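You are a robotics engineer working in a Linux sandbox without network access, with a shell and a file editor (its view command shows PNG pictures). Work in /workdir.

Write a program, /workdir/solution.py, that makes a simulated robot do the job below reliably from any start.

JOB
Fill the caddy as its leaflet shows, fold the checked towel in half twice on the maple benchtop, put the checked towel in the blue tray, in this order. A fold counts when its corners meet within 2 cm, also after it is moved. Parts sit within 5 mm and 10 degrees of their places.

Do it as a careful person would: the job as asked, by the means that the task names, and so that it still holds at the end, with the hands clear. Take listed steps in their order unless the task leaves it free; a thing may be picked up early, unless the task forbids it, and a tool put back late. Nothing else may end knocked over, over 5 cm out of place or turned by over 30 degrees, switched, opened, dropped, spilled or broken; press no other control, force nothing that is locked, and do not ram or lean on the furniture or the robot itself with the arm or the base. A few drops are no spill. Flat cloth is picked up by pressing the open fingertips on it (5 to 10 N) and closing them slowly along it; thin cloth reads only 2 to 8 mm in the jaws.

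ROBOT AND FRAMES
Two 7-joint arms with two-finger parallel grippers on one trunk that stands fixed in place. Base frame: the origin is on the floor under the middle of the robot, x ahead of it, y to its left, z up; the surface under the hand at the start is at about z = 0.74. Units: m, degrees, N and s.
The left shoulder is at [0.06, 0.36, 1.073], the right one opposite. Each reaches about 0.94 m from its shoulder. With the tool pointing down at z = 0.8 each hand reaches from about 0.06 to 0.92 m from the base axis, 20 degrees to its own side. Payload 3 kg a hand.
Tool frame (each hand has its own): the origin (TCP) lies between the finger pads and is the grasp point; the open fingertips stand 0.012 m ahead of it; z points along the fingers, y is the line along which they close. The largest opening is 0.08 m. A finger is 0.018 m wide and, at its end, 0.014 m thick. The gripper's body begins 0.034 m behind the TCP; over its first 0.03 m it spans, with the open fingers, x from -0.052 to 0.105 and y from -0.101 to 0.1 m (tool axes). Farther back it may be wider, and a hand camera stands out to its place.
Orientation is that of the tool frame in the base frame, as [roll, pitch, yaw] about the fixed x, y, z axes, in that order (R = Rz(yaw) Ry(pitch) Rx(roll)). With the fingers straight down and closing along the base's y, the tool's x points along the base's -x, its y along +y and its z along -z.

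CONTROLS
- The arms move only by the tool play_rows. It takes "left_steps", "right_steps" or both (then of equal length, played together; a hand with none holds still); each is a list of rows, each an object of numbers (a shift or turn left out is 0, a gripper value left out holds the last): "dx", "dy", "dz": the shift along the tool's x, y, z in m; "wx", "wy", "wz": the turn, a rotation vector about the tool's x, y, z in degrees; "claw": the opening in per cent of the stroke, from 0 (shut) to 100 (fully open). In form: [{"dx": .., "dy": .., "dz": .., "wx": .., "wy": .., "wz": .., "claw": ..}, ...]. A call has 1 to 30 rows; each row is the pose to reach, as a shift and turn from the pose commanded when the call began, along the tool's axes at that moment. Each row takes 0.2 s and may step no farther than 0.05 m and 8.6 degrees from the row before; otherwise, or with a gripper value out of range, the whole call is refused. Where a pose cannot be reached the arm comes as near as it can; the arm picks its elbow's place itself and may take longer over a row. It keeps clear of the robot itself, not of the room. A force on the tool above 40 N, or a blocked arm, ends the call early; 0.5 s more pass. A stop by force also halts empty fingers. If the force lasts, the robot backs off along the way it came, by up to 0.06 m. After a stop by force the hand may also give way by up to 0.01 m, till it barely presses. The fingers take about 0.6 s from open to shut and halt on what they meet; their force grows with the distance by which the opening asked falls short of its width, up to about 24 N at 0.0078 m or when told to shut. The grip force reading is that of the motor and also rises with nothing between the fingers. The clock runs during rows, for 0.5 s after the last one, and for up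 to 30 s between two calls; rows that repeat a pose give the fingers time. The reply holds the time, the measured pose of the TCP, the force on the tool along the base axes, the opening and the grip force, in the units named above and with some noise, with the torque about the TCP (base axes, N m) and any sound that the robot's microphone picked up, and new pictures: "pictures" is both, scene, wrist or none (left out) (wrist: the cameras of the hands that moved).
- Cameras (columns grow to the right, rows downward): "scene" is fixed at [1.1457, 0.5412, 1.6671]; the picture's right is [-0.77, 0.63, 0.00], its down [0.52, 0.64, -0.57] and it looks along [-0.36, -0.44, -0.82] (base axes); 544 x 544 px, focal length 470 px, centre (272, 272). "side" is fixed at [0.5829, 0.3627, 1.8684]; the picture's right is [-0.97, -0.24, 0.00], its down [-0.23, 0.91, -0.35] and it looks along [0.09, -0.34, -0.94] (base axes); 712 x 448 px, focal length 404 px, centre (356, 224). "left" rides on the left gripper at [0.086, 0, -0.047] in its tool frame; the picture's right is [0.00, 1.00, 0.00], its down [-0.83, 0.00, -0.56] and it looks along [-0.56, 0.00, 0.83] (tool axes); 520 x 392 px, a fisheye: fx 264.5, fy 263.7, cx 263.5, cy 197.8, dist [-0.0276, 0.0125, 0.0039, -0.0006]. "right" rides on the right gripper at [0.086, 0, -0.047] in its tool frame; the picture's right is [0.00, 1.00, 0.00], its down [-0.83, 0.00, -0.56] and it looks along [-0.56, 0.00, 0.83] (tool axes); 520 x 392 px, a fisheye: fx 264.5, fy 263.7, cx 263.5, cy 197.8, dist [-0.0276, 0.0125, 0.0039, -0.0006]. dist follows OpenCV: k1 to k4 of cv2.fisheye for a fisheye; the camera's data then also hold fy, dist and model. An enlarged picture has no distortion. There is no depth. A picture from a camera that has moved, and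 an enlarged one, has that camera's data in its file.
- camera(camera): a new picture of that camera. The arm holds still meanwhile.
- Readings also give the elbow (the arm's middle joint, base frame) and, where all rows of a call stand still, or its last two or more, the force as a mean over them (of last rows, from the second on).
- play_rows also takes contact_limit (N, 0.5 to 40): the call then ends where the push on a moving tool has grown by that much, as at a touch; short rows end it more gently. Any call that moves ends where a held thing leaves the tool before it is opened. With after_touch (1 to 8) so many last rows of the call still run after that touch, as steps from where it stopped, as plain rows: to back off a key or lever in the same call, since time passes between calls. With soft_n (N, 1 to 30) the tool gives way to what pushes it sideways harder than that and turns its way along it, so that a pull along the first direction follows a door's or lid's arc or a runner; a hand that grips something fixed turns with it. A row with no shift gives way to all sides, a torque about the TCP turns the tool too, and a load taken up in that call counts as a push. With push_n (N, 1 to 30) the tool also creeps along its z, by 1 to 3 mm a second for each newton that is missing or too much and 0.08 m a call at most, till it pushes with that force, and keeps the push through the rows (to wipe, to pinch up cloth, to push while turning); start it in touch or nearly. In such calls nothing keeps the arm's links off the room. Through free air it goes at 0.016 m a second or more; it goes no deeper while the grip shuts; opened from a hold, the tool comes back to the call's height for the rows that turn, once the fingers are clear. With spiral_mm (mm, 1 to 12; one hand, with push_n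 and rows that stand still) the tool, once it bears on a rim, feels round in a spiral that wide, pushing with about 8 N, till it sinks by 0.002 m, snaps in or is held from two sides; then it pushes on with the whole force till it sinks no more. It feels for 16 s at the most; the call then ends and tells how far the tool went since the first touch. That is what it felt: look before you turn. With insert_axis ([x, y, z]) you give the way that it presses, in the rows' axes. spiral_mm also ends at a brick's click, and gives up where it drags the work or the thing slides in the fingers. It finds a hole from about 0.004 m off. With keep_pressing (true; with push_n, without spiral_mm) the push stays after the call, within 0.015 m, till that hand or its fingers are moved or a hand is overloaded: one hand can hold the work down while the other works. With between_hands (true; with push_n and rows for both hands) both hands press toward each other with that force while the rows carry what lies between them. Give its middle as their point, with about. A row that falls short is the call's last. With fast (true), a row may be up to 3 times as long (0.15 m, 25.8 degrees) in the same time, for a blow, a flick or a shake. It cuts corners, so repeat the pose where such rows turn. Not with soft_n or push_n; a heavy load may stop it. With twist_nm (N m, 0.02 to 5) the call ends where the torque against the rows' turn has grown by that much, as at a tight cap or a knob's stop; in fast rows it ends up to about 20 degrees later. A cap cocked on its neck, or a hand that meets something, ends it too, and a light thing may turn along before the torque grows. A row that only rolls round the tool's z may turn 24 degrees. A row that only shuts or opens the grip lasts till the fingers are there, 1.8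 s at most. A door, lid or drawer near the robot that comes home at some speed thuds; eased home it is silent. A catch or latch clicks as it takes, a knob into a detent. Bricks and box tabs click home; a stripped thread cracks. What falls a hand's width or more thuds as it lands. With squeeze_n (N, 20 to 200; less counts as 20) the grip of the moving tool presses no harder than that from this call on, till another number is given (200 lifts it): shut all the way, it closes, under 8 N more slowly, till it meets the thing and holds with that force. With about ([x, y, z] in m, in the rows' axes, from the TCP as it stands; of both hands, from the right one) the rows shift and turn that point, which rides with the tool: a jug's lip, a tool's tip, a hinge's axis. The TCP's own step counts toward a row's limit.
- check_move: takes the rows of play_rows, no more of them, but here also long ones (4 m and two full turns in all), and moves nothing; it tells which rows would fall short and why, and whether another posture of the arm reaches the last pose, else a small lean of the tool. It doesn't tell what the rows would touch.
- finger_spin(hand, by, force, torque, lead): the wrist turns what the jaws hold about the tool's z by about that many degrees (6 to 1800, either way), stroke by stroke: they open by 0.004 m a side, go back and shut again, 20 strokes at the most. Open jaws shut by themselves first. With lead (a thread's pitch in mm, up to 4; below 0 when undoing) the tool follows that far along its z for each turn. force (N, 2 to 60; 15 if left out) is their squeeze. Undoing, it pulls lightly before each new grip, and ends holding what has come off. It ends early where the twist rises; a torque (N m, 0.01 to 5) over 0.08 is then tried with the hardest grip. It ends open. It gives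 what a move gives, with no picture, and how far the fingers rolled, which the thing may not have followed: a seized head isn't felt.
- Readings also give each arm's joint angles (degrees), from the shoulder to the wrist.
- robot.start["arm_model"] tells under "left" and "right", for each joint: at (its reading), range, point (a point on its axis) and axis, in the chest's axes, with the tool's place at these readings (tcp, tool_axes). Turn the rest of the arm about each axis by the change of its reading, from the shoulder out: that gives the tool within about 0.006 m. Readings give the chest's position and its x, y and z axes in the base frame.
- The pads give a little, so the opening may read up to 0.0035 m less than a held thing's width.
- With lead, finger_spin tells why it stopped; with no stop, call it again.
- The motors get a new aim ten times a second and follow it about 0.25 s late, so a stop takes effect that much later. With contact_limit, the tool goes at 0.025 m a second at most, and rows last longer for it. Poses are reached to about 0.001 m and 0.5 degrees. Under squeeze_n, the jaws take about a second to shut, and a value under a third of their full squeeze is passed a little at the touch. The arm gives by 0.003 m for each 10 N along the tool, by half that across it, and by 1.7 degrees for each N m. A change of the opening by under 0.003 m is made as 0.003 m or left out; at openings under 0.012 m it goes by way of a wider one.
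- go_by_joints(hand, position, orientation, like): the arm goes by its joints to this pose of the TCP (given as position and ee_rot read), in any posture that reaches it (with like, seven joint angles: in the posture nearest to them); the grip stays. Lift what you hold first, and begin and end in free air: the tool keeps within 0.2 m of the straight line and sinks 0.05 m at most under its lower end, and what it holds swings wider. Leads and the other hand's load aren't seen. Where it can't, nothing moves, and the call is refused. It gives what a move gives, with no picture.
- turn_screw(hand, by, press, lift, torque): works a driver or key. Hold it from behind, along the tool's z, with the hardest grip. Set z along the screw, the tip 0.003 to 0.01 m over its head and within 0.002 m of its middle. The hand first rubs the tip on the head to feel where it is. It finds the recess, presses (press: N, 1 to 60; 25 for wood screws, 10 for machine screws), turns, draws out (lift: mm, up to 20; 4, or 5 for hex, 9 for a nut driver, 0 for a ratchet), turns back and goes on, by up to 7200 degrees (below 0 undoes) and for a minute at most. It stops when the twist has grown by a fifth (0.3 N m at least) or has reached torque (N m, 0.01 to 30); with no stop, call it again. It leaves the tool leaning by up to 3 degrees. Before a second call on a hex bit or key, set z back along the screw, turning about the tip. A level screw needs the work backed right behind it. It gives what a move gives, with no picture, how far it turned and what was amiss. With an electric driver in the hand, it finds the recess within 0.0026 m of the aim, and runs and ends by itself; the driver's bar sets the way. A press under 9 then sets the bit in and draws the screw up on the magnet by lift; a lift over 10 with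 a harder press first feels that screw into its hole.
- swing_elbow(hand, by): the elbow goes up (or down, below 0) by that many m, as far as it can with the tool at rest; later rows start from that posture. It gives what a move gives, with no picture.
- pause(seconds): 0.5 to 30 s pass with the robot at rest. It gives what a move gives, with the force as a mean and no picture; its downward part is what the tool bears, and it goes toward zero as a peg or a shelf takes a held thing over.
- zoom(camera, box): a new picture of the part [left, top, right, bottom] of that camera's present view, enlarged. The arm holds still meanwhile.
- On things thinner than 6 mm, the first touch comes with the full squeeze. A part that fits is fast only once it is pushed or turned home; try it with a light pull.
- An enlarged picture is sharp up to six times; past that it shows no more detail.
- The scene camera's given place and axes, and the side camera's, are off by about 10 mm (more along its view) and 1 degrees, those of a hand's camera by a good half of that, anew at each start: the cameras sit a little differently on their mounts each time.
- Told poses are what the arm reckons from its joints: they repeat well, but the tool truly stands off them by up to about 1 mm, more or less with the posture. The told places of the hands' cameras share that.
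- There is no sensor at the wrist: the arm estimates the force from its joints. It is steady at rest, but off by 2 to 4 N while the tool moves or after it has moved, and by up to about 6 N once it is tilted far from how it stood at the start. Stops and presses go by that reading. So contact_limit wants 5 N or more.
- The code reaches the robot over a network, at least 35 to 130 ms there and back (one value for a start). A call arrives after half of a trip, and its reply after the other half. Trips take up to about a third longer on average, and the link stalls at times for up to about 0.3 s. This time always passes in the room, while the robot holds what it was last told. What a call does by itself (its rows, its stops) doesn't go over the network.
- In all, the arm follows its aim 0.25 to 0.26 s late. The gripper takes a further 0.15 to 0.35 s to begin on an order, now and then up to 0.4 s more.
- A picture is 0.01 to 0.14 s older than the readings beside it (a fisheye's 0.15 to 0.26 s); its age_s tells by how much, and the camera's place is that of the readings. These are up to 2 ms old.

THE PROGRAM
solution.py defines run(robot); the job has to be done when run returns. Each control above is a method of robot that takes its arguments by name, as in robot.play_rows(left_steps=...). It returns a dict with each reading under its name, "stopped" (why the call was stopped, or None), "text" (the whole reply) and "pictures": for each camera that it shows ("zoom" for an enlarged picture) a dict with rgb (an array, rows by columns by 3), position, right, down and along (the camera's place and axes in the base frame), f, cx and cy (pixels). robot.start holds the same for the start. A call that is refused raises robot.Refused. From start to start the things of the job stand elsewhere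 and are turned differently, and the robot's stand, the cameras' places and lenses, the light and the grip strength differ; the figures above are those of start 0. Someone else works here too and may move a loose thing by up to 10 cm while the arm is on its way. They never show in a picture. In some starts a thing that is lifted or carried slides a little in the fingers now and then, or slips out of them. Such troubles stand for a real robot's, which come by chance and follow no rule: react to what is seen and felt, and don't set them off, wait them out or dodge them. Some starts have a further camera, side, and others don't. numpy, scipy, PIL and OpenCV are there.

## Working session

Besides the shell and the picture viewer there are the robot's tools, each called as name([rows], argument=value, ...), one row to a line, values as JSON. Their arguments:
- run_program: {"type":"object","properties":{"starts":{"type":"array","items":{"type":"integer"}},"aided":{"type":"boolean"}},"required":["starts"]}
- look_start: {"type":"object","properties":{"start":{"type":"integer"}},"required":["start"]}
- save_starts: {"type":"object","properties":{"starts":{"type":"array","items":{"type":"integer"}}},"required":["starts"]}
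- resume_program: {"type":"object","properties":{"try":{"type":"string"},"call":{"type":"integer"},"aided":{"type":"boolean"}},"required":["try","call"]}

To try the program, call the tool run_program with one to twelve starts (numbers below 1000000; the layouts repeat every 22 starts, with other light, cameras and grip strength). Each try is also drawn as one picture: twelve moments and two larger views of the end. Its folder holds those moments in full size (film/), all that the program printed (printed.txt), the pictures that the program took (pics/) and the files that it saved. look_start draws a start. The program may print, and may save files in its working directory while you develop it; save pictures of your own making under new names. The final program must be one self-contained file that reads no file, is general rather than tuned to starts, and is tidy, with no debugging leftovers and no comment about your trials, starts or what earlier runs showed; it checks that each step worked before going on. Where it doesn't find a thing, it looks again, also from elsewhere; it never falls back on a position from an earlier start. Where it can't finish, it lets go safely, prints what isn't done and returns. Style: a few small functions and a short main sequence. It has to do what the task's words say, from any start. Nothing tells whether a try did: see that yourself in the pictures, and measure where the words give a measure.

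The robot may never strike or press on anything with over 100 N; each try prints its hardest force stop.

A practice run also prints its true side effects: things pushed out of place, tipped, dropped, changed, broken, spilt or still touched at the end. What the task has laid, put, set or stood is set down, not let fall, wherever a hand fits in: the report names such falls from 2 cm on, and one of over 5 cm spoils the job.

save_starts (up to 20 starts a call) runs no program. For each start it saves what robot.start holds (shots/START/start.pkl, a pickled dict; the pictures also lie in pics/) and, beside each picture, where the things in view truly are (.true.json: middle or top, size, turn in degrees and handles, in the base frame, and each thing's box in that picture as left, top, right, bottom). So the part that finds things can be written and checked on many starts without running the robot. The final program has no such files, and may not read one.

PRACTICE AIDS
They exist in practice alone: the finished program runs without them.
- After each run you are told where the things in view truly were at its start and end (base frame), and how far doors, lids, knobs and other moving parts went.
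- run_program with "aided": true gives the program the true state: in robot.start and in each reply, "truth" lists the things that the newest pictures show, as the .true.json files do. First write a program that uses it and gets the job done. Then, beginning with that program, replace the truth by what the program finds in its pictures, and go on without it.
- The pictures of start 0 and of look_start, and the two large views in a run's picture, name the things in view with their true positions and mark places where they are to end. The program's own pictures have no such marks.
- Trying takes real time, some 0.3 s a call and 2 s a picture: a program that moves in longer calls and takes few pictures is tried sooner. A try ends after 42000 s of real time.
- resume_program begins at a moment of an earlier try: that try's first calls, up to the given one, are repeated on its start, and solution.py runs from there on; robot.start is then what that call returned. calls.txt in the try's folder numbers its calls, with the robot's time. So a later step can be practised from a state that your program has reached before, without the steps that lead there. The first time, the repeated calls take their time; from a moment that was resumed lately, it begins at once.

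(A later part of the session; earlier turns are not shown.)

```bash
cd /workdir; cat dev/p0_head.py dev/p1_arms.py dev/p2_see.py
```

```text
"""Fills the seasoning caddy, folds the checked towel in half twice and lays it in the blue tray."""
from collections import namedtuple
from itertools import product

import cv2
import numpy as np
from scipy.optimize import least_squares
from scipy.spatial.transform import Rotation

BENCH = 0.74
SIDE = {"left": 1, "right": -1}


class Mishap(Exception):
    """A step did not work."""


def expect(condition, complaint):
    if not condition:
        raise Mishap(complaint)


def turn(angle):
    c, s = np.cos(np.radians(angle)), np.sin(np.radians(angle))
    return np.array([[c, -s], [s, c]])


def wrap(angle, period=360):
    return (angle + period / 2) % period - period / 2


# The arms. A pose is x, y, z, yaw, pitch and roll; at zero angles the fingers point down, the camera is toward the robot.


def rotation(pose):
    return Rotation.from_euler("ZYX", np.asarray(pose, float)[..., 3:] + [180, 0, 180], degrees=True)


def raised(pose, height):
    return np.add(pose, [0, 0, height, 0, 0, 0])


def at_height(pose, z):
    return raised(pose, z - pose[2])


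def within_turn(hand, yaw):
    """The same yaw, counted within the range that the hand's wrist can turn through."""
    return wrap(yaw + 45 * SIDE[hand]) - 45 * SIDE[hand]


def spare_reach(hand, pose):
    fingers = rotation(pose).apply([0, 0, 1])
    arm = np.asarray(pose)[..., :3] - 0.207 * fingers - [0.06, 0.36 * SIDE[hand], 1.073]
    return 0.712 - np.hypot((arm * fingers).sum(-1), np.linalg.norm(np.cross(arm, fingers), axis=-1) - 0.088)


def finger(opening, side):
    """Points on a finger, in the tool's frame."""
    outline = [(0, 0.012), (0.014, 0.012), (0.014, -0.004), (0.02, -0.013), (0.026, -0.022), (0.026, -0.034)]
    return np.array([[x, side * (opening / 2 + y), z] for x in (-0.01, 0, 0.01) for y, z in outline])


def gripper(opening):
    """Points on the fingers, the gripper's body, its camera and the wrist, in the tool's frame."""
    body = [*product((-0.019, 0, 0.019), np.linspace(-0.1, 0.1, 17), [-0.034]),
            *product((-0.024, 0.024), np.linspace(-0.1, 0.1, 11), [-0.07]),
            *product((-0.055, -0.03), (-0.018, 0, 0.018), (-0.046, -0.083, -0.12, -0.16))]
    camera = [[x, y, z] for y in (-0.014, 0, 0.014) for x, z in ((0.098, -0.049), (0.077, -0.062), (0.111, -0.07))]
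    return np.vstack([finger(opening, 1), finger(opening, -1), body, camera])


class Arms:
    def __init__(self, robot):
        self.robot, self.reading, self.aims = robot, robot.start, {}
        self.mounts = {hand: np.zeros(6) for hand in SIDE}

    def call(self, control, **arguments):
        try:
            reply = getattr(self.robot, control)(**arguments)
        except self.robot.Refused as refusal:
            raise Mishap(f"{control} was refused: {refusal}")
        self.reading = {**self.reading, **reply}
        return reply

    def pose(self, hand):
        roll, pitch, yaw = self.reading[hand + "_ee_rot"]
        pose = np.r_[self.reading[hand + "_position"], within_turn(hand, yaw - 180), pitch, wrap(roll - 180)]
        aim = self.aims.get(hand, pose)
        return np.r_[pose[:3], aim[3:]] if (rotation(aim).inv() * rotation(pose)).magnitude() < 0.035 else pose

    def width(self, hand):
        return self.reading[hand + "_gripper_width"]

    def rows(self, hand, path, opening):
        back = Rotation.from_euler("xyz", self.reading[hand + "_ee_rot"], degrees=True).inv()
        steps = np.c_[back.apply(path[:, :3] - self.pose(hand)[:3]), (back * rotation(path)).as_rotvec(degrees=True)]
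        self.aims[hand] = path[-1]
        claw = {} if opening is None else {"claw": float(opening / 0.0008)}
        return [dict(zip(("dx", "dy", "dz", "wx", "wy", "wz"), step), **claw) for step in steps.tolist()]

    def move(self, routes, step=0.04, opening=None, hold=0, **feel):
        """Takes the hands through their poses together. With a contact limit, tells whether they touched something."""
        routes = {hand: np.vstack([self.pose(hand), route]) for hand, route in routes.items()}
        legs = np.abs(np.diff(list(routes.values()), axis=1))
        counts = np.maximum(np.linalg.norm(legs[..., :3], axis=-1) / step, legs[..., 3:].sum(-1) / 7.5).max(0)
        times = np.concatenate([leg + np.linspace(0, 1, int(count) + 2)[1:] for leg, count in enumerate(counts)]
                               + [[len(counts)] * hold])
        for first in range(0, len(times), 30):
            paths = {hand: np.transpose([np.interp(times[first:first + 30], range(len(route)), c) for c in route.T])
                     for hand, route in routes.items()}
            steps = {hand + "_steps": self.rows(hand, path, opening) for hand, path in paths.items()}
            stop = self.call("play_rows", **steps, **feel)["stopped"]
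            if stop:
                expect(feel and "left the tool" not in stop, stop)
                return True
            for hand, path in paths.items():
                expect(np.linalg.norm(self.pose(hand)[:3] - path[-1, :3]) < 0.015, f"the {hand} hand fell short")
        return False

    def swing(self, hand, pose, posture):
        self.aims[hand] = np.array(pose, float)
        stop = self.call("go_by_joints", hand=hand, position=self.aims[hand][:3].tolist(), like=posture,
                         orientation=rotation(pose).as_euler("xyz", degrees=True).tolist())["stopped"]
        expect(not stop, stop)

    def park(self, hand):
        self.swing(hand, [0.5, 0.45 * SIDE[hand], 1.03, 0, 0, 0], [0, 0, 0, 125, 0, 58, 0])

    def grip(self, hands, opening):
        self.call("play_rows", **{hand + "_steps": [{"claw": float(opening / 0.0008)}] * 2 for hand in hands})

    def look(self, hand):
        pose, picture = self.pose(hand), self.call("camera", camera=hand)["pictures"][hand]
        fingers = [np.vstack([finger(self.width(hand), side), [[0.012, side * 0.07, -0.06]]]) for side in (1, -1)]
        return View(picture, self.mounts[hand], [rotation(pose).apply(points) + pose[:3] for points in fingers])

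    def overlook(self, hand, y):
        """Four views straight down on a part of the bench, from different places and with the camera turned."""
        views = []
        for x, yaw, pitch in ((0.7, -80, -30), (0.645, 0, -20), (0.695, 90, -30), (0.74, 170, -30)):
            self.move({hand: [[x, y, 0.98, -SIDE[hand] * yaw, pitch, 0]]}, opening=0.08, hold=2)
            views.append(self.look(hand))
        return views


# The things' shapes, given in mm. A spot is x, y, height above the bench, heading, tilt and twist.

Shape = namedtuple("Shape", "lines solid colour symmetry lettered", defaults=[False])
Find = namedtuple("Find", "spot quality")


def rectangle(length, width, z, x=0, y=0, corner=0):
    angles = np.radians(np.arange(5, 360, 10))
    around = np.c_[np.cos(angles), np.sin(angles)]
    xy = np.sign(around) * [length / 2 - corner, width / 2 - corner] + corner * around + [x, y]
    return np.c_[xy, np.full(len(xy), z)] / 1000


def ring(diameter, z, x=0, y=0):
    return rectangle(diameter, diameter, z, x, y, diameter / 2)


def pot(sections, colour, symmetry=1):
    return Shape(sections[-1:], np.vstack(sections), colour, symmetry)


def scoop(length, bowl, height, colour):
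    middle = (bowl - length) / 2
    lines = [ring(bowl - 3.5, height + 0.5, middle), rectangle(length - bowl, 13, height - 1.5, bowl / 2)]
    return Shape(lines, np.vstack([ring(bowl - 1, z, middle) for z in (0, height)]), colour, 360, True)


ANY = (-9, 9)
PALE = ((-0.1, 1), (-0.2, -0.08), (0.15, 0.3))
SHAPES = {
    "mustard pot": pot([ring(52, 0), ring(53.5, 56), ring(50.5, 76.5)], (ANY, (-0.15, 0.1), (-2, -0.27))),
    "cayenne tin": pot([rectangle(29, 42, 0), rectangle(29.6, 42, 78)], (ANY, (0.5, 2), (-0.2, 0.2)), 180),
    "cornstarch shaker": pot([ring(48, 0), ring(48, 86.5)], PALE),
    "salt shaker": pot([ring(33.5, 0), ring(34.4, 40), ring(28.7, 66)], PALE),
    "tablespoon": scoop(90, 37, 20, ((-3, -0.3), (-0.2, 0), (0.05, 0.4))),
    "teaspoon": scoop(79, 26, 16, ((-3, 0.1), (0.25, 1.2), (-2, -0.1))),
    "caddy": Shape([rectangle(260, 76, 26, 0, 30), rectangle(260, 60, 12, 0, -38), ring(59, 26, -89.6, 30),
                    rectangle(36, 49.5, 26, -25.5, 30), ring(54.4, 26, 36.6, 30), ring(40.6, 26, 100.5, 30),
                    ring(40.4, 12, -90.3, -40), rectangle(11, 18.5, 12, -21.1, -40), ring(31, 12, 36.3, -40),
                    rectangle(11, 18.5, 12, 100.2, -40)], None, (ANY, (0.06, 0.2), (-0.2, -0.05)), 360),
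    "tray": Shape([rectangle(275, 235, 20, corner=17)], None, (ANY, (-2, -0.35), (0.5, 2)), 180),
}


def placed(points, spot):
    return Rotation.from_euler("ZYZ", spot[3:], degrees=True).apply(points) + spot[:3] + [0, 0, BENCH]


def along(loop, gap=0.003):
    """Evenly spaced points on a closed line, each with a neighbour a little further on."""
    loop = np.vstack([loop, loop[0]])
    run = np.r_[0, np.cumsum(np.linalg.norm(np.diff(loop, axis=0), axis=1))]
    at = np.arange(gap / 2, run[-1], gap)
    return np.stack([np.transpose([np.interp(at + ahead, run, c) for c in loop.T]) for ahead in (0, 0.0005)], 1)


def field(x0, x1, y0, y1, cell):
    return np.stack(np.meshgrid(np.arange(x0, x1, cell), np.arange(y0, y1, cell), indexing="ij"), -1)


def hull(points):
    return cv2.convexHull(points.astype(np.float32), clockwise=True, returnPoints=False)[:, 0]


# Seeing


class View:
    """A hand camera's picture. Its colours are brightness, redness and blueness against the bench's wood."""

    def __init__(self, picture, mount, fingers):
        self.picture, self.mount = picture, mount
        self.axes = np.array([picture[axis] for axis in ("right", "down", "along")])
        self.logs = cv2.GaussianBlur(np.log(picture["rgb"].astype(np.float32) + 10), (0, 0), 0.8)
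        hidden = np.linalg.norm(field(0, self.logs.shape[0], 0, self.logs.shape[1], 1) - [picture["cy"], picture["cx"]], axis=-1)
        hidden = (hidden > picture["f"]).astype(np.uint8)
        for points in fingers:
            cv2.fillConvexPoly(hidden, cv2.convexHull(self.pixels(points).astype(np.int32)), 1)
        self.logs[cv2.dilate(hidden, np.ones((11, 11))) > 0] = np.nan
        self.wood = 0
        bench = self.chart(field(0.55, 1.02, -0.68, 0.68, 0.006), 0).reshape(-1, 3)
        bench = bench[bench[:, 1] > bench[:, 2] + 0.12]
        self.wood = np.median(bench, 0)
        for reach in (0.15, 0.1, 0.06):
            self.wood = np.median(bench[np.linalg.norm((bench - self.wood)[:, 1:], axis=1) < reach], 0)

    def local(self, points):
        told = (points - self.picture["position"]) @ self.axes.T
        return (told - self.mount[:3]) @ Rotation.from_rotvec(self.mount[3:]).as_matrix()

    def pixels(self, points):
        lens, local = self.picture, self.local(points)
        across = np.linalg.norm(local[..., :2], axis=-1, keepdims=True) + 1e-9
        angle = np.minimum(np.arctan2(across, local[..., 2:]), 1.5)
        radius = angle * np.polyval(np.r_[lens["dist"][::-1], 1], angle ** 2)
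        return local[..., :2] / across * radius * [lens["f"], lens["fy"]] + [lens["cx"], lens["cy"]]

    def sample(self, pixels):
        return cv2.remap(self.logs, pixels.astype(np.float32), None, cv2.INTER_LINEAR, borderValue=[np.nan] * 3)

    def chart(self, grid, height):
        """The colours on a level plane at that height above the bench."""
        red, green, blue = np.moveaxis(self.sample(self.pixels(np.insert(grid, 2, BENCH + height, -1))), -1, 0)
        return np.stack([green, red - green, blue - green], -1) - self.wood


def likeness(chart, colour):
    return np.exp(-(((chart - np.clip(chart, *np.transpose(colour))) / [0.2, 0.06, 0.06]) ** 2).sum(-1))


def clues(charts, colour):
    """Where the charts have edges, by their doubled angle, and where they have the colour."""
    dx, dy = np.gradient(charts + charts[..., :1] * [0, 1, 1], axis=(1, 2))
    edge = np.stack([(dx ** 2 - dy ** 2).sum(-1), (2 * dx * dy).sum(-1)])
    layers = np.array([*edge / (np.hypot(*edge) + 0.01), likeness(charts, colour)], np.float32)
    layers = np.nansum(layers, 1) / np.maximum(np.isfinite(layers).sum(1), len(charts) / 2)
    return [cv2.GaussianBlur(layer, (0, 0), 0.8) for layer in layers.astype(np.float32)]


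def stencil(lines, heading):
    """The clues that level lines, given in cells, leave at this heading."""
    half = int(max(np.linalg.norm(line[..., :2], axis=-1).max() for line in lines)) + 2
    kernel = np.zeros((3, 2 * half + 1, 2 * half + 1), np.float32)
    for line in lines:
        points = line[..., :2] @ turn(heading).T
        cells = np.round(points[:, 0] + half).astype(np.int32)
        normals = -np.exp(2j * np.angle((points[:, 1] - points[:, 0]) @ [1, 1j]))
        kernel[:2, cells[:, 0], cells[:, 1]] = normals.real, normals.imag
        cv2.fillPoly(kernel[2], [cells[:, ::-1].copy()], 1)
    kernel[2] *= sum(map(len, lines)) / kernel[2].sum()
    return kernel


def level_lines(shape, stance):
    if not stance[1]:
        return [line + [0, 0, stance[0]] for line in shape.lines]
    solid = placed(shape.solid, np.r_[0, 0, 0, 0, stance[1:]])[:, :2]
    return [np.insert(solid[hull(solid)], 2, stance[0], 1)]


def search(shape, views, area, stance, count):
    """The spots in the area where the shape shows best, in a stance of height, tilt and twist."""
    cell, stride = (0.004, 4) if shape.solid is None else (0.002, 8)
    grid, levels, headings = field(*area, cell), {}, range(0, 360 if stance[1] else shape.symmetry, stride)
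    for line in level_lines(shape, stance):
        levels.setdefault(line[0, 2], []).append(along(line, cell) / cell)
    seen = {z: clues(np.array([view.chart(grid, z) for view in views]), shape.colour) for z in levels}
    scores = np.array([sum(cv2.filter2D(layer, -1, kernel, borderType=cv2.BORDER_CONSTANT)
                           for z in levels for layer, kernel in zip(seen[z], stencil(levels[z], heading)))
                       for heading in headings])
    for _ in range(count):
        best, row, column = np.unravel_index(scores.argmax(), scores.shape)
        yield np.r_[grid[row, column], stance[0], headings[best], stance[1:]]
        scores[:, np.linalg.norm(grid - grid[row, column], axis=-1) < 0.015] = -np.inf


def edges(shape, spot, view, reach):
    """Points of the shape's lines and outline, their normals in the picture, the edges seen by them, and their count."""
    loops = [] if spot[4] else list(shape.lines)
    if shape.solid is not None:
        local = view.local(placed(shape.solid, spot))
        loops.append(shape.solid[hull(local[:, :2] / local[:, 2:])])
    points = np.vstack([along(loop) for loop in loops])
    here, ahead = view.pixels(placed(points[:, 0], spot)), view.pixels(placed(points[:, 1], spot))
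    normals = (ahead - here) @ turn(-90)
    normals /= np.linalg.norm(normals, axis=1, keepdims=True) + 1e-9
    scale = view.picture["f"] / np.linalg.norm(placed(points[:, 0], spot).mean(0) - view.picture["position"])
    shifts = np.linspace(-1, 1, 25)
    across = here[:, None] + (reach * scale + 1) * shifts[:, None] * normals[:, None]
    outward = view.sample(across + normals[:, None]) - view.sample(across - normals[:, None])
    contrast = np.linalg.norm(outward, axis=-1) * (outward[..., 2] > 0 if shape.lettered else 1)
    peaks = (contrast[:, 1:-1] > np.maximum(contrast[:, :-2], 0.09)) & (contrast[:, 1:-1] >= contrast[:, 2:])
    merit = np.where(peaks, np.sqrt(contrast[:, 1:-1]) * (1.3 - shifts[1:-1] ** 2), 0)
    found, seen = peaks.any(1), across[np.arange(len(across)), merit.argmax(1) + 1]
    return points[found, 0], normals[found] / scale, seen[found], np.isfinite(contrast[:, 12]).sum()


def misses(matches, spot, views):
    return np.concatenate([((view.pixels(placed(points, spot)) - seen) * normals).sum(1)
                           for (points, normals, seen, _), view in zip(matches, views)])


def fit(shape, spot, views, free_height=False, reaches=(0.005, 0.003, 0.002, 0.0015)):
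    """The spot refined on the edges in the views, and how well edges and colour bear it out, from 0 to 1."""
    units = np.array([1, 1, free_height, 1000 * (shape.symmetry > 1 or spot[4] > 0), 0, 0])
    for reach in reaches:
        matches = [edges(shape, spot, view, reach) for view in views]
        result = least_squares(lambda step: np.r_[0.3 * step, misses(matches, spot + step * units, views)],
                               np.zeros(6), loss="cauchy", f_scale=reach / 3, gtol=1e-12)
        spot = spot + result.x * units
    share = (np.abs(result.fun[6:]) < 0.0012).sum() / max(sum(match[3] for match in matches), 30)
    line = along(level_lines(shape, spot[[2, 4, 5]])[0])[:, 0]
    inside = (line.mean(0) + np.multiply.outer([0.4, 0.8], line - line.mean(0)))[..., :2] @ turn(spot[3]).T + spot[:2]
    tint = np.array([likeness(view.chart(inside, line[0, 2]), shape.colour) for view in views])
    return Find(spot, share * min(2 * np.nansum(tint) / max(np.isfinite(tint).sum(), 20), 1))


def find(shape, views, area, stances=((0, 0, 0),), **options):
    return max((fit(shape, spot, views, **options) for stance in stances for spot in search(shape, views, area, stance, 3)),
               key=lambda found: found.quality)


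def calibrate(shape, views, area):
    """Corrects the mount of the views' camera until they agree on one spot for the shape."""
    stances, reaches = [(-0.01, 0, 0), (0.01, 0, 0)], (0.008, 0.005, 0.003, 0.002)
    spots = [find(shape, [view], area, stances, free_height=True, reaches=reaches).spot for view in views]
    mount, units = views[0].mount, np.array([1, 1, 0, 1000, 0, 0])
    spot = spots[0] * [1, 1, 0, 1, 0, 0]
    for _ in range(3):
        turned = [np.r_[s[:3], spot[3] + wrap(s[3] - spot[3], shape.symmetry), 0, 0] for s in spots]
        matches = [edges(shape, s, view, 0.002) for s, view in zip(turned, views)]

        def errors(values):
            mount[:] = values[:6]
            return np.r_[0.1 * values, misses(matches, spot + values[6:] * units, views)]

        result = least_squares(errors, np.r_[mount, np.zeros(6)], loss="soft_l1", f_scale=0.0005, gtol=1e-12)
        mount[:], spot = result.x[:6], spot + result.x[6:] * units
        spots = [spot] * len(views)
    return spot
```

```bash
cd /workdir; cat dev/p3_caddy.py
```

```text
# Filling the caddy. A grip is a pose told from a spot's place and heading.

SEATS = {"mustard pot": (-0.0896, 0.03), "cayenne tin": (-0.0255, 0.03), "cornstarch shaker": (0.0366, 0.03),
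         "salt shaker": (0.1005, 0.03), "tablespoon": (-0.0638, -0.04), "teaspoon": (0.0628, -0.04)}
PARTS_AREA = (0.5, 1.03, -0.7, 0.14)
CLEAR = BENCH + 0.19
Plan = namedtuple("Plan", "pick put goal width")


def seat(spots, name):
    return np.r_[placed(np.r_[SEATS[name], 0], spots["caddy"])[:2], 0.006, spots["caddy"][3], 0, 0]


def seated(spots, name):
    if name not in spots:
        return False
    off = spots[name] - seat(spots, name)
    return np.hypot(*off[:2]) < 0.004 and off[2] < 0.0035 and abs(wrap(off[3], SHAPES[name].symmetry)) < 8 and not off[4]


def find_lying(shape, views, last):
    """A toppled pot. Its top is the end that lies away from where its foot was."""
    stances = [(np.ptp(shape.solid[:, twist // 90]) / 2, 90, twist) for twist in range(0, shape.symmetry, 90)]
    spot, quality = find(shape, views, PARTS_AREA, stances)
    axis = turn(spot[3]) @ [shape.solid[:, 2].max(), 0]
    if (spot[:2] + axis / 2 - last[:2]) @ axis < 0:
        spot = spot + np.r_[axis, 0, 180, 0, 0]
    return Find(spot, quality)


def locate(spots, name, views):
    """Brings the thing's spot up to date, and tells whether it was seen."""
    shape, free = SHAPES[name], name in SEATS
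    finds = [fit(shape, spots[name], views, free and not spots[name][4])] if name in spots else []
    if not finds or finds[0].quality < 0.6:
        finds.append(find(shape, views, PARTS_AREA, [(0, 0, 0), (0.012, 0, 0)][:1 + free], free_height=free))
    if name in spots and free and not shape.lettered and max(found.quality for found in finds) < 0.6:
        finds.append(find_lying(shape, views, spots[name]))
    spot, quality = max(finds, key=lambda found: found.quality)
    if free and not spot[4]:
        on_caddy = room(placed(np.zeros(3), spot * [1, 1, 0, 1, 1, 1]) + [0, 0, 0.006], {"caddy": spots["caddy"]}) < 0
        spot[2] = max(spot[2], 0.006) * on_caddy
    if quality > 0.35:
        spots[name] = spot
    return quality > 0.35


def confirm(arms, name, spot):
    found = fit(SHAPES[name], spot, [arms.look("right")])
    expect(found.quality > 0.25 + 0.15 * (name != "caddy" and not spot[4]), f"the {name} is not where it should be")
    return found.spot


def gripping(spot, grips):
    poses = np.array(grips, float)
    poses[..., :2] = poses[..., :2] @ turn(spot[3]).T
    poses[..., :4] += spot[:4] + [0, 0, BENCH, 0]
    poses[..., 3] = within_turn("right", poses[..., 3])
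    return poses


def room(points, others):
    """How far the points are from the bench and the other things."""
    gap = points[..., 2] - BENCH + 0.01
    for name, spot in others.items():
        shape = SHAPES[name]
        local = (points - placed(np.zeros(3), spot)) @ Rotation.from_euler("ZYZ", spot[3:], degrees=True).as_matrix()
        for block in shape.lines[:2] if shape.symmetry == 360 else [shape.solid]:
            outside = np.maximum(block.min(0) * [1, 1, 0] - local, local - block.max(0))
            if shape.symmetry == 1:
                outside[..., 0] = np.hypot(local[..., 0], local[..., 1]) - block[:, 0].max()
            gap = np.minimum(gap, outside.max(-1))
    return gap


def ease(poses, opening, others):
    """The margin that each pose leaves to the other things and to the arm's limits."""
    points = gripper(opening) @ rotation(poses).as_matrix().transpose(0, 2, 1) + poses[:, None, :3]
    wrist = poses[:, 3] - np.degrees(np.arctan2(poses[:, 1] + 0.36, poses[:, 0] - 0.06))
    margins = [room(points, others).min(1), 0.8 * spare_reach("right", poses) + 0.004, (150 - np.abs(wrist - 45)) / 300]
    return np.minimum(np.min(margins, 0), 0.012) - 4e-5 * np.abs(poses[:, 4:]).sum(1) - 5e-6 * np.abs(poses[:, 3])


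def next_move(spots, name, others):
    """Where the part goes next, its width in the jaws, and sets of grips to take it and to leave it with."""
    shape, spot = SHAPES[name], spots[name]
    top, leans = shape.solid[:, 2].max(), range(-35, 36, 5)
    if shape.lettered:
        grips = [[[x, 0, top + 0.004, yaw, 0, roll * (1 if yaw else -1)]]
                 for x, yaw, roll in product((0.005, 0.015, 0.025), (0, 180), (10, 15, 20, 25))]
        return seat(spots, name), 0.012, zip(grips, grips)
    if not spot[4]:
        turns = [range(0, 360, 10)] if shape.symmetry == 1 else [[90], [270]]
        grips = [[[0, 0, top - depth, yaw, lean, 0] for yaw in yaws]
                 for yaws, lean, depth in product(turns, leans, (0.017, 0.013, 0.009))]
        return seat(spots, name), np.ptp(shape.solid[:, 0]), zip(grips, grips)
    width, hold = np.ptp(shape.solid[:, int(spot[5] == 0)]), top - 0.017
    places = np.insert(field(0.64, 0.71, -0.56, -0.22, 0.03).reshape(-1, 2), 2, BENCH + 0.2, 1)
    free = min(places, key=lambda place: -min(np.linalg.norm(place[:2] - other[:2]) - 0.1 * (key == "caddy")
                                              for key, other in others.items()))
    if np.hypot(*(spot[:2] - free[:2])) < 0.07 and abs(wrap(spot[3] + 90)) < 25:
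        return np.r_[spot[:2], 0, spot[3], 0, spot[5]], width, [([[hold, 0, 0.004, 0, -45, 0]], [[0, 0, hold, 0, 45, 0]])]
    grips = [[[top / 2, 0, 0.004, yaw, lean, roll]] for yaw, lean, roll in product((0, 180), leans[2:-2], (-15, 0, 15))]
    return np.r_[free[:2] + [0, 0.03], spot[2], -90, spot[4:]], width, zip(grips, grips)


def plan_move(spots, name):
    others = {key: spot for key, spot in spots.items() if key != name}
    goal, width, choices = next_move(spots, name, others)
    best = -np.inf
    for picks, puts in choices:
        start, end = gripping(spots[name], picks), gripping(goal, puts)
        taking, leaving = ease(start, width + 0.016, others)[:, None], ease(end, width + 0.008, others)
        merit = np.minimum(taking, leaving) + 0.1 * (taking + leaving) - 1e-5 * np.abs(start[:, 3:4] - end[:, 3])
        merit -= 0.4 * picks[0][2]
        if merit.max() > best:
            pick, put = np.unravel_index(merit.argmax(), merit.shape)
            best, plan = merit.max(), Plan(picks[pick], puts[put], goal, width)
    return plan


def holds_part(arms, width):
    return abs(arms.width("right") - width + 0.002) < 0.006


def pick_up(arms, spots, name, plan):
    arms.move({"right": [at_height(gripping(spots[name], plan.pick), CLEAR)]}, opening=plan.width + 0.016, hold=2)
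    spots[name] = confirm(arms, name, spots[name])
    pose = gripping(spots[name], plan.pick)
    arms.move({"right": [raised(pose, 0.04)]}, step=0.02, hold=2)
    expect(np.hypot(*(confirm(arms, name, spots[name]) - spots[name])[:2]) < 0.005, f"the {name} has moved")
    expect(lower(arms, pose, 8) < 0.004, f"something is in the way to the {name}")
    arms.grip(["right"], 0)
    expect(holds_part(arms, plan.width), f"the fingers missed the {name}")
    return pose


def lower(arms, pose, force=6):
    """Goes gently down to the pose, and tells how far above it the hand came to rest."""
    arms.move({"right": [pose]}, step=0.005, contact_limit=force)
    return arms.pose("right")[2] - pose[2]


def carry(arms, pose, width, above):
    here = arms.pose("right")
    level = max(BENCH + 0.105 + pose[2] - BENCH, here[2])
    arms.move({"right": [at_height(here, level)]}, step=0.015)
    arms.move({"right": [at_height(pose, level), raised(pose, above)]}, step=0.025, hold=2)
    expect(holds_part(arms, width), "the part has slipped out")


def insert(arms, pose):
    """Lowers the held part into its pocket, feeling for it if the part lands on the rim."""
    if all(lower(arms, raised(pose, -0.005), force) > 0.015 for force in (6, 15)):
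        down = rotation(pose).inv().apply([0, 0, -1]).tolist()
        arms.call("play_rows", right_steps=[{}] * 5, push_n=9, spiral_mm=4, insert_axis=down)
        expect(arms.pose("right")[2] < pose[2] + 0.011, "the part does not go into its pocket")


def let_go(arms, width):
    arms.grip(["right"], min(width + 0.008, 0.08))
    arms.move({"right": [at_height(arms.pose("right"), CLEAR)]}, step=0.02, hold=2)


def move_part(arms, spots, name):
    """Takes the part to its pocket; a toppled one is first laid ready and stood up, one move at a time."""
    plan, into_caddy = plan_move(spots, name), not spots[name][4]
    taken, goal = pick_up(arms, spots, name, plan), plan.goal
    try:
        carry(arms, gripping(goal, plan.put), plan.width, 0.035)
        if into_caddy:
            spots["caddy"] = confirm(arms, "caddy", spots["caddy"])
            goal = seat(spots, name)
            arms.move({"right": [raised(gripping(goal, plan.put), 0.032)]}, hold=1)
            insert(arms, gripping(goal, plan.put))
        else:
            lower(arms, raised(gripping(goal, plan.put), -0.005))
    except Mishap:
        spots[name][:2] += arms.pose("right")[:2] - taken[:2]
        arms.grip(["right"], 0)
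        if holds_part(arms, plan.width):
            carry(arms, taken, plan.width, 0.035)
            lower(arms, raised(taken, -0.005))
        raise
    spots[name] = goal
    let_go(arms, plan.width)
    spots[name] = confirm(arms, name, goal)


def fill_caddy(arms):
    spots = {}
    for attempt in range(14):
        views = arms.overlook("right", -0.28 + (0, 0, 0.08, -0.12)[attempt % 4])
        if "caddy" not in spots:
            spots["caddy"] = calibrate(SHAPES["caddy"], views, PARTS_AREA)
        seen = [name for name in ("caddy", *SEATS) if locate(spots, name, views)]
        loose = [name for name in SEATS if name not in seen or not seated(spots, name)]
        if not loose:
            arms.park("right")
            return spots["caddy"]
        try:
            for name in loose:
                expect("caddy" in seen and name in seen, f"the caddy or the {name} was not seen")
                move_part(arms, spots, name)
                if not seated(spots, name):
                    break
        except Mishap as mishap:
            print(f"Looking again: {mishap}.")
            let_go(arms, arms.width("right"))
    raise Mishap("not in the caddy: " + ", ".join(loose))
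```

```bash
cd /workdir; cat dev/p4_towel.py dev/p5_main.py
```

```text
# The towel. Before each fold its near hem hangs a little over the bench's edge, so that the jaws can take it by its faces.

CHECK, HALF_WIDTH = 0.0392, 0.157
MARGINS = {"free": 0.035, "other": 0.023}  # from each short hem to the first red stripe
OVERHANG, JAWS_OUT, INSET, STACK_INSET = 0.021, 0.015, 0.016, 0.05
TRAY_AREA, TOWEL_VIEW = (0.5, 1.05, 0.1, 0.7), [0.62, 0.08, 1.02, 0, -8, 0]
ELBOW_OUT = [-40, 60, 58, 140, -145, 65, 35]
Lane = namedtuple("Lane", "edge middle")


def find_tray(arms):
    for y in (0.39, 0.3, 0.48):
        views = arms.overlook("left", y)
        spot = calibrate(SHAPES["tray"], views, TRAY_AREA)
        if fit(SHAPES["tray"], spot, views).quality > 0.5:
            arms.park("left")
            return spot
        arms.mounts["left"][:] = 0
    raise Mishap("the tray was not seen")


def free_lane(arms, caddy, tray):
    """The bench's front edge, and the middle of the room between the caddy and the tray."""
    arms.move({"right": [TOWEL_VIEW]}, hold=2)
    grid = field(0.45, 0.65, -0.2, 0.3, 0.001)
    wood = (np.abs(arms.look("right").chart(grid, 0)[..., 2]) < 0.09).mean(1)
    right, left = (placed(np.vstack(SHAPES[name].lines), spot)[:, 1] for name, spot in (("caddy", caddy), ("tray", tray)))
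    return Lane(grid[np.argmax(wood > wood.max() / 2), 0, 0], np.clip((right.max() + left.min()) / 2, 0.01, 0.08))


def towel(view, lane, height=0.002):
    """The points of the bench that the towel covers, and the redness of each."""
    grid = field(lane.edge + 0.005, 1.05, -0.3, 0.65, 0.001)
    _, redness, blueness = np.moveaxis(view.chart(grid, height), -1, 0)
    cloth = cv2.morphologyEx((np.abs(blueness - 0.2) < 0.11).astype(np.uint8), cv2.MORPH_OPEN, np.ones((5, 5)))
    checks = cloth * (redness > 0.3)
    expect(checks.sum() > 150, "the towel was not seen")
    patches = cv2.connectedComponents(cloth * cv2.dilate(cloth * (redness > 0.05), np.ones((75, 75))))[1]
    chosen = patches == np.bincount(patches[checks > 0]).argmax()
    return grid[chosen], redness[chosen]


def outermost(view, lane, direction, height=0.002):
    points = towel(view, lane, height)[0]
    return points[np.argmax(points @ turn(direction)[:, 0])]


def front_corner(view, lane, side, hem, overhang=OVERHANG, height=0.002):
    """Where a drooping corner would lie if it were flat, told by a stripe that is followed from the towel's middle."""
    points, redness = towel(view, lane, height)
    near = points[:, 0] < lane.edge + 0.005 + 2 * CHECK
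    x, out, redness = points[near, 0], side * points[near, 1], redness[near]
    rows = np.unique(x)
    expect(len(rows) > 70, "the towel does not reach the bench's edge")
    border = np.polyfit(rows, [out[x == row].max() - 0.003 for row in rows], 1)
    waves, end = (redness - redness.mean()) * np.exp(2j * np.pi * x / CHECK), lane.edge - overhang
    for inset in np.arange(3, -0.5, -0.5):
        strip = np.abs((np.polyval(border, x) - out) / CHECK - inset - 0.5) < 0.5
        end += wrap(np.angle(waves[strip].sum()) * CHECK / (2 * np.pi) - MARGINS[hem] - end, CHECK) * (strip.sum() > 2000)
    return np.array([end, side * np.polyval(border, end)])


def bearing(vector):
    return np.degrees(np.arctan2(vector[1], vector[0]))


def leaning(hand, x, y, z, yaw):
    """The most upright pose in which the hand reaches that far."""
    axis = np.cross([x - 0.06, y - 0.36 * SIDE[hand], 0], [0, 0, 1])
    for lean in range(0, 61, 2):
        tilted = Rotation.from_rotvec(axis / np.linalg.norm(axis) * lean, degrees=True) * rotation([0, 0, 0, yaw, 0, 0])
        angles = wrap(tilted.as_euler("ZYX", degrees=True) - [180 + yaw, 0, 180]) + [yaw, 0, 0]
        if spare_reach(hand, np.r_[x, y, z, angles]) > 0.008:
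            break
    return np.r_[x, y, z, angles]


def facing(hand, x, y, z, tilt):
    """A pose with the camera on the outer side and the fingers tilted forward, splayed a little to spare the wrist."""
    splay = turn(tilt) @ [9, 0]
    return np.array([x, y, z, SIDE[hand] * (splay[1] - 90), -splay[0], -SIDE[hand] * tilt])


def level(x, y, z, spin=0):
    return np.array([x, y, z, 90, spin, 90])


def draw(arms, routes, step=0.02, hold=0):
    """Moves hands that hold the towel."""
    arms.move(routes, step=step, hold=hold)
    expect(all(arms.width(hand) > 0.0007 for hand in routes), "the towel has slipped out")


def draw_hem(arms, origins, stations, **options):
    """Moves both hands through stations of forward shift, height and tilt."""
    draw(arms, {hand: [facing(hand, x + ahead, y, BENCH + height, tilt) for ahead, height, tilt in stations]
                for hand, (x, y) in origins.items()}, **options)


def pinch(arms, hand, pose, opening, slide):
    """Presses the open fingertips on the cloth and shuts them slowly along it. Tells whether they hold it."""
    arms.move({hand: [raised(pose, 0.012)]}, step=0.03, opening=opening)
    arms.move({hand: [raised(pose, -0.008)]}, step=0.004, contact_limit=5)
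    rows = [{"claw": opening / 0.0008 * (1 - shut), "dy": -slide * shut} for shut in np.clip(np.arange(-2, 14) / 10, 0, 1).tolist()]
    arms.call("play_rows", push_n=7, **{hand + "_steps": rows})
    arms.move({hand: [raised(arms.pose(hand), 0.006)]}, hold=2)
    return arms.width(hand) > 0.0007


def pinch_corner(arms, hand, lane, viewpoint, direction, grip, opening=0.036, slide=0, height=0.002):
    """Pinches the corner that points in the direction, at the pose which grip gives for it and the first view."""
    for attempt in range(4):
        arms.move({hand: [at_height(arms.pose(hand), viewpoint[2]), viewpoint]}, opening=opening, hold=2)
        view = arms.look(hand)
        corner = outermost(view, lane, direction, height)
        arms.move({hand: [raised(grip(corner, view), 0.08)]}, hold=2)
        nearer = outermost(arms.look(hand), lane, direction, height)
        if np.linalg.norm(nearer - corner) < 0.015 and pinch(arms, hand, grip(nearer, view), opening, slide):
            return nearer
    raise Mishap("the towel could not be pinched")


def lay_tail(arms, lane, origins, hem):
    """Hangs the towel in front of the bench and drags it on until its tail overhangs just enough. Gives the tail's corners."""
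    shifts, afresh = np.array([0.305, 0.305]), True
    for _ in range(7):
        if afresh:
            draw_hem(arms, origins, [(-0.04, 0.39, 0), (-0.04, 0.19, 0), (0.09, 0.16, 0)], step=0.03)
        draw_hem(arms, {hand: np.add(origins[hand], [shift, 0]) for hand, shift in zip(SIDE, shifts)},
                 [(-0.057, 0.11, 10), (0, 0.075, 20), (0, 0.075, 20), (-0.067, 0.135, 10), (-0.152, 0.17, 0)], hold=2)
        tail = {hand: front_corner(arms.look(hand), lane, side, hem, OVERHANG + 0.01 * afresh) for hand, side in SIDE.items()}
        excess = np.array([lane.edge - OVERHANG - tail[hand][0] for hand in SIDE])
        rucked = excess.max() <= 0.004 and tail["left"][1] - tail["right"][1] < 2 * HALF_WIDTH - 0.012
        afresh = excess.min() < -0.008 or rucked
        if afresh:
            shifts = np.full(2, shifts.mean() + excess.min() - 0.005)
        elif excess.max() > 0.004:
            shifts += 1.3 * excess - 0.4 * excess[::-1] - 0.002
        else:
            return tail
    raise Mishap("the towel does not lie straight")


def spread(arms, lane):
    """Lifts the towel by the two corners of its free hem and drags it flat over the bench's edge."""
    along_hem, inward = 0.042, 0.037

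    def near_grip(corner, view):
        heading = bearing(outermost(view, lane, 45) - corner)
        return leaning("right", *corner + turn(heading) @ [along_hem, -inward], BENCH + 0.013, heading)

    def far_grip(corner, view):
        heading = bearing(corner - arms.pose("right")[:2]) - 7
        return leaning("left", *corner + turn(heading) @ [-along_hem, -inward], BENCH + 0.013, heading - 180)

    pinch_corner(arms, "right", lane, TOWEL_VIEW, 135, near_grip)
    draw(arms, {"right": [raised(arms.pose("right"), 0.02), [lane.edge + 0.095, 0.1, BENCH + 0.045, 15, 0, 0]]}, step=0.015)
    pinch_corner(arms, "left", lane, [0.8, 0.24, 0.98, -160, -20, 0], 65, far_grip)
    half = HALF_WIDTH - along_hem - 0.003
    draw(arms, {hand: [raised(arms.pose(hand), 0.035)] + [
        leaning(hand, *turn(angle) @ [0, side * half] + [lane.edge + ahead, y], BENCH + height, angle - 90 * side)
        for ahead, y, height, angle in ((0.17, 0.1, 0.16, -60), (0.13, 0.06, 0.31, -30), (0.07, lane.middle, 0.4, 0))]
        for hand, side in SIDE.items()})
    lay_tail(arms, lane, {hand: [lane.edge - inward - 0.006, lane.middle + side * half] for hand, side in SIDE.items()}, "other")
    origins = {hand: arms.pose(hand)[:2] for hand in SIDE}
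    draw_hem(arms, origins, [(0.085, 0.135, 10), (0.14, 0.075, 20), (0.15, 0.04, 20)])
    arms.grip(SIDE, 0.04)
    arms.move({hand: [raised(arms.pose(hand), 0.06)] for hand in SIDE}, step=0.012)
    arms.move({hand: [facing(hand, lane.edge + 0.07, lane.middle + side * 0.14, BENCH + 0.18, 0)] for hand, side in SIDE.items()})


def see_corner(arms, hand, lane, y, hem, height=0.002):
    arms.swing(hand, facing(hand, lane.edge - 0.05, y, BENCH + 0.11, 50), ELBOW_OUT)
    return front_corner(arms.look(hand), lane, SIDE[hand], hem, height=height)


def take_hem(arms, lane, places):
    """Shuts the jaws on the faces of the overhanging hem."""
    for stations, step in (([(-0.055, 0.02, 75), (-0.025, 0.005, 80)], 0.04), ([(0, 0.003, 80)], 0.01)):
        arms.move({hand: [facing(hand, lane.edge - JAWS_OUT + ahead, y, BENCH + height, tilt) for ahead, height, tilt in stations]
                   for hand, y in places.items()}, step=step, opening=0.045)
    arms.grip(places, 0)


def fold_forward(arms, lane):
    """The first fold: the near corners are lifted, and come down on the far ones. Gives the lower layer's corners."""
    held = {hand: see_corner(arms, hand, lane, lane.middle + side * 0.14, "other") for hand, side in SIDE.items()}
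    leads = {hand: lane.edge - JAWS_OUT - held[hand][0] for hand in SIDE}
    expect(min(leads.values()) > -0.005, "the towel does not hang far enough over the edge")
    places = {hand: held[hand][1] - side * INSET for hand, side in SIDE.items()}
    take_hem(arms, lane, places)
    origins = {hand: [lane.edge - leads[hand], places[hand]] for hand in SIDE}
    draw_hem(arms, origins, [(0, 0.06, 60), (0.02, 0.21, 20)], step=0.03)
    tail = lay_tail(arms, lane, origins, "free")
    shift = np.mean([tail[hand][1] - held[hand][1] for hand in SIDE]) + 0.006
    goals = {hand: [tail[hand][0] + leads[hand] + 0.007 - 0.0035 * side, places[hand] + shift] for hand, side in SIDE.items()}
    draw_hem(arms, goals, [(0.105, 0.15, 25), (0.045, 0.1, 50)], step=0.015)
    draw_hem(arms, goals, [(0.012, 0.055, 65), (0, 0.025, 72)], step=0.009)
    arms.grip(SIDE, 0.012)
    arms.move({hand: [arms.pose(hand) + [-0.04, 0, 0.005, 0, 0, 0]] for hand in SIDE}, step=0.008)
    return tail


def turn_over(start, end):
    """A hand's way over a fold. It ends with a low pull that draws the upper layer taut."""
    share = np.linspace(0, 1, 25)[1:, None]
    landing = end - [0, 0.025, 0, 0, 0, 0]
    way = start + (landing - start) * share
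    radius = (landing[1] - start[1]) / 2
    way[:, 1:3] = np.c_[start[1] + radius * (1 - np.cos(np.pi * share)), way[:, 2:3] + 0.9 * radius * np.sin(np.pi * share)]
    return [*way, (landing + end) / 2, end]


def fold_sideways(arms, lane, under):
    """The second fold: the right pair of corners is turned over onto the left pair, while the left hand leads the crease."""
    upper = {hand: see_corner(arms, hand, lane, under[hand][1] - side * INSET, "other", 0.005) for hand, side in SIDE.items()}
    expect(all(np.linalg.norm(upper[hand] - under[hand]) < 0.018 for hand in SIDE), "the first fold is askew")
    left, right = ((upper[hand] + under[hand]) / 2 for hand in SIDE)
    start = level(lane.edge - JAWS_OUT, right[1] + INSET, BENCH + 0.004)
    end = level(start[0] + left[0] - right[0] + 0.004, left[1] - INSET + 0.002, BENCH + 0.024, -180)
    arms.move({"right": [start + [-0.045, 0, 0.006, 0, 0, 0]]}, opening=0.04)
    arms.move({"right": [start]}, step=0.01)
    arms.grip(["right"], 0)
    corner = pinch_corner(arms, "left", lane, [lane.edge + 0.14, start[1] + 0.05, 0.93, -180, 0, 0], -45,
                          lambda corner, view: np.r_[corner + [-0.012, 0.002], BENCH + 0.016, -180, 0, 5], 0.04, 0.02, 0.008)
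    crease = arms.pose("left")
    across = np.array([crease[0], 2 * (corner[1] + HALF_WIDTH) - crease[1], BENCH + 0.033, -180, 0, -10])
    draw(arms, {"right": turn_over(raised(start, 0.004), end), "left": turn_over(crease, across)}, step=0.04)
    arms.grip(["left"], 0.04)
    arms.move({"left": [across + [0, 0.01, 0.004, 0, 0, 20], across + [0, 0.055, 0.008, 0, 0, 20], [lane.edge + 0.09, end[1] + 0.04, 0.92, -180, 0, 0]]}, step=0.015)
    arms.grip(["right"], 0.012)
    arms.move({"right": [end - [0.04, 0, 0, 0, 0, 0]]}, step=0.008)
    arms.move({"right": [level(lane.edge - 0.07, 0.1, 0.85, -150), level(0.48, -0.25, 0.95)]})
    arms.park("right")
    top = see_corner(arms, "left", lane, left[1] - STACK_INSET, "free", 0.009)
    expect(np.linalg.norm(top - left) < 0.022, "the second fold is askew")
    return top


def over_tray(tray, ahead, height, tilt):
    heading = wrap(tray[3], 180)
    place = tray[:2] + turn(heading) @ [ahead, HALF_WIDTH / 2 - STACK_INSET]
    return facing("left", *place, BENCH + height, tilt) + [0, 0, 0, heading, 0, 0]


def lay_in_tray(arms, lane, corner, tray):
    """Takes all four layers by their hem and lays them down in the tray, the crease first."""
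    y = corner[1] - STACK_INSET
    take_hem(arms, lane, {"left": y})
    draw_hem(arms, {"left": [lane.edge, y]}, [(0.02, 0.07, 55), (0.07, 0.16, 25), (0.13, 0.26, 5)])
    for attempt in range(5):
        draw(arms, {"left": [over_tray(tray, -0.09, 0.26 + 0.02 * attempt, 10)]}, step=0.03, hold=3)
        spot, quality = find(SHAPES["tray"], [arms.look("left")], TRAY_AREA)
        if quality > 0.3:
            moved, tray = np.hypot(*(spot - tray)[:2]) > 0.02, spot
            if not moved:
                break
    expect(quality > 0.3, "the tray was not seen")
    stations = [(0.075, 0.23, 40), (0.075, 0.18, 40), (0.015, 0.125, 25), (-0.045, 0.065, 25), (-0.075, 0.028, 25)]
    draw(arms, {"left": [over_tray(tray, *station) for station in stations]}, step=0.013)
    arms.grip(["left"], 0.03)
    arms.move({"left": [over_tray(tray, -0.095, 0.06, 25), over_tray(tray, -0.05, 0.24, 5)]}, step=0.012, hold=2)
    view = arms.look("left")
    tray = find(SHAPES["tray"], [view], TRAY_AREA).spot
    inside = (np.abs((towel(view, lane, 0.015)[0] - tray[:2]) @ turn(tray[3])) < [0.137, 0.117]).all(1)
    expect(inside.mean() > 0.95, "the towel does not lie within the tray")


def stand_down(arms):
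    """Sets down on the bench what the hands still hold, and takes them away."""
    holding = [hand for hand in SIDE if 0.0007 < arms.width(hand) < 0.01]
    for hand in SIDE:
        arms.move({hand: [at_height(arms.pose(hand), max(arms.pose(hand)[2], BENCH + 0.12))]})
    if holding:
        arms.move({hand: [facing(hand, 0.7, arms.pose(hand)[1], z, 0) for z in (BENCH + 0.2, BENCH + 0.04)] for hand in holding})
        arms.grip(holding, 0.04)
        arms.move({hand: [raised(arms.pose(hand), 0.15)] for hand in holding})
    for hand in SIDE:
        arms.park(hand)


def run(robot):
    arms = Arms(robot)
    undone = ["fill the caddy", "fold the towel twice", "put the towel in the tray"]
    try:
        for hand in SIDE:
            arms.park(hand)
        caddy = fill_caddy(arms)
        undone.pop(0)
        tray = find_tray(arms)
        lane = free_lane(arms, caddy, tray)
        spread(arms, lane)
        under = fold_forward(arms, lane)
        corner = fold_sideways(arms, lane, under)
        undone.pop(0)
        lay_in_tray(arms, lane, corner, tray)
        arms.park("left")
    except Mishap as mishap:
        print(f"Stopped: {mishap}. Not done: {', '.join(undone)}.")
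        try:
            stand_down(arms)
        except Mishap:
            arms.grip(SIDE, 0.04)
```

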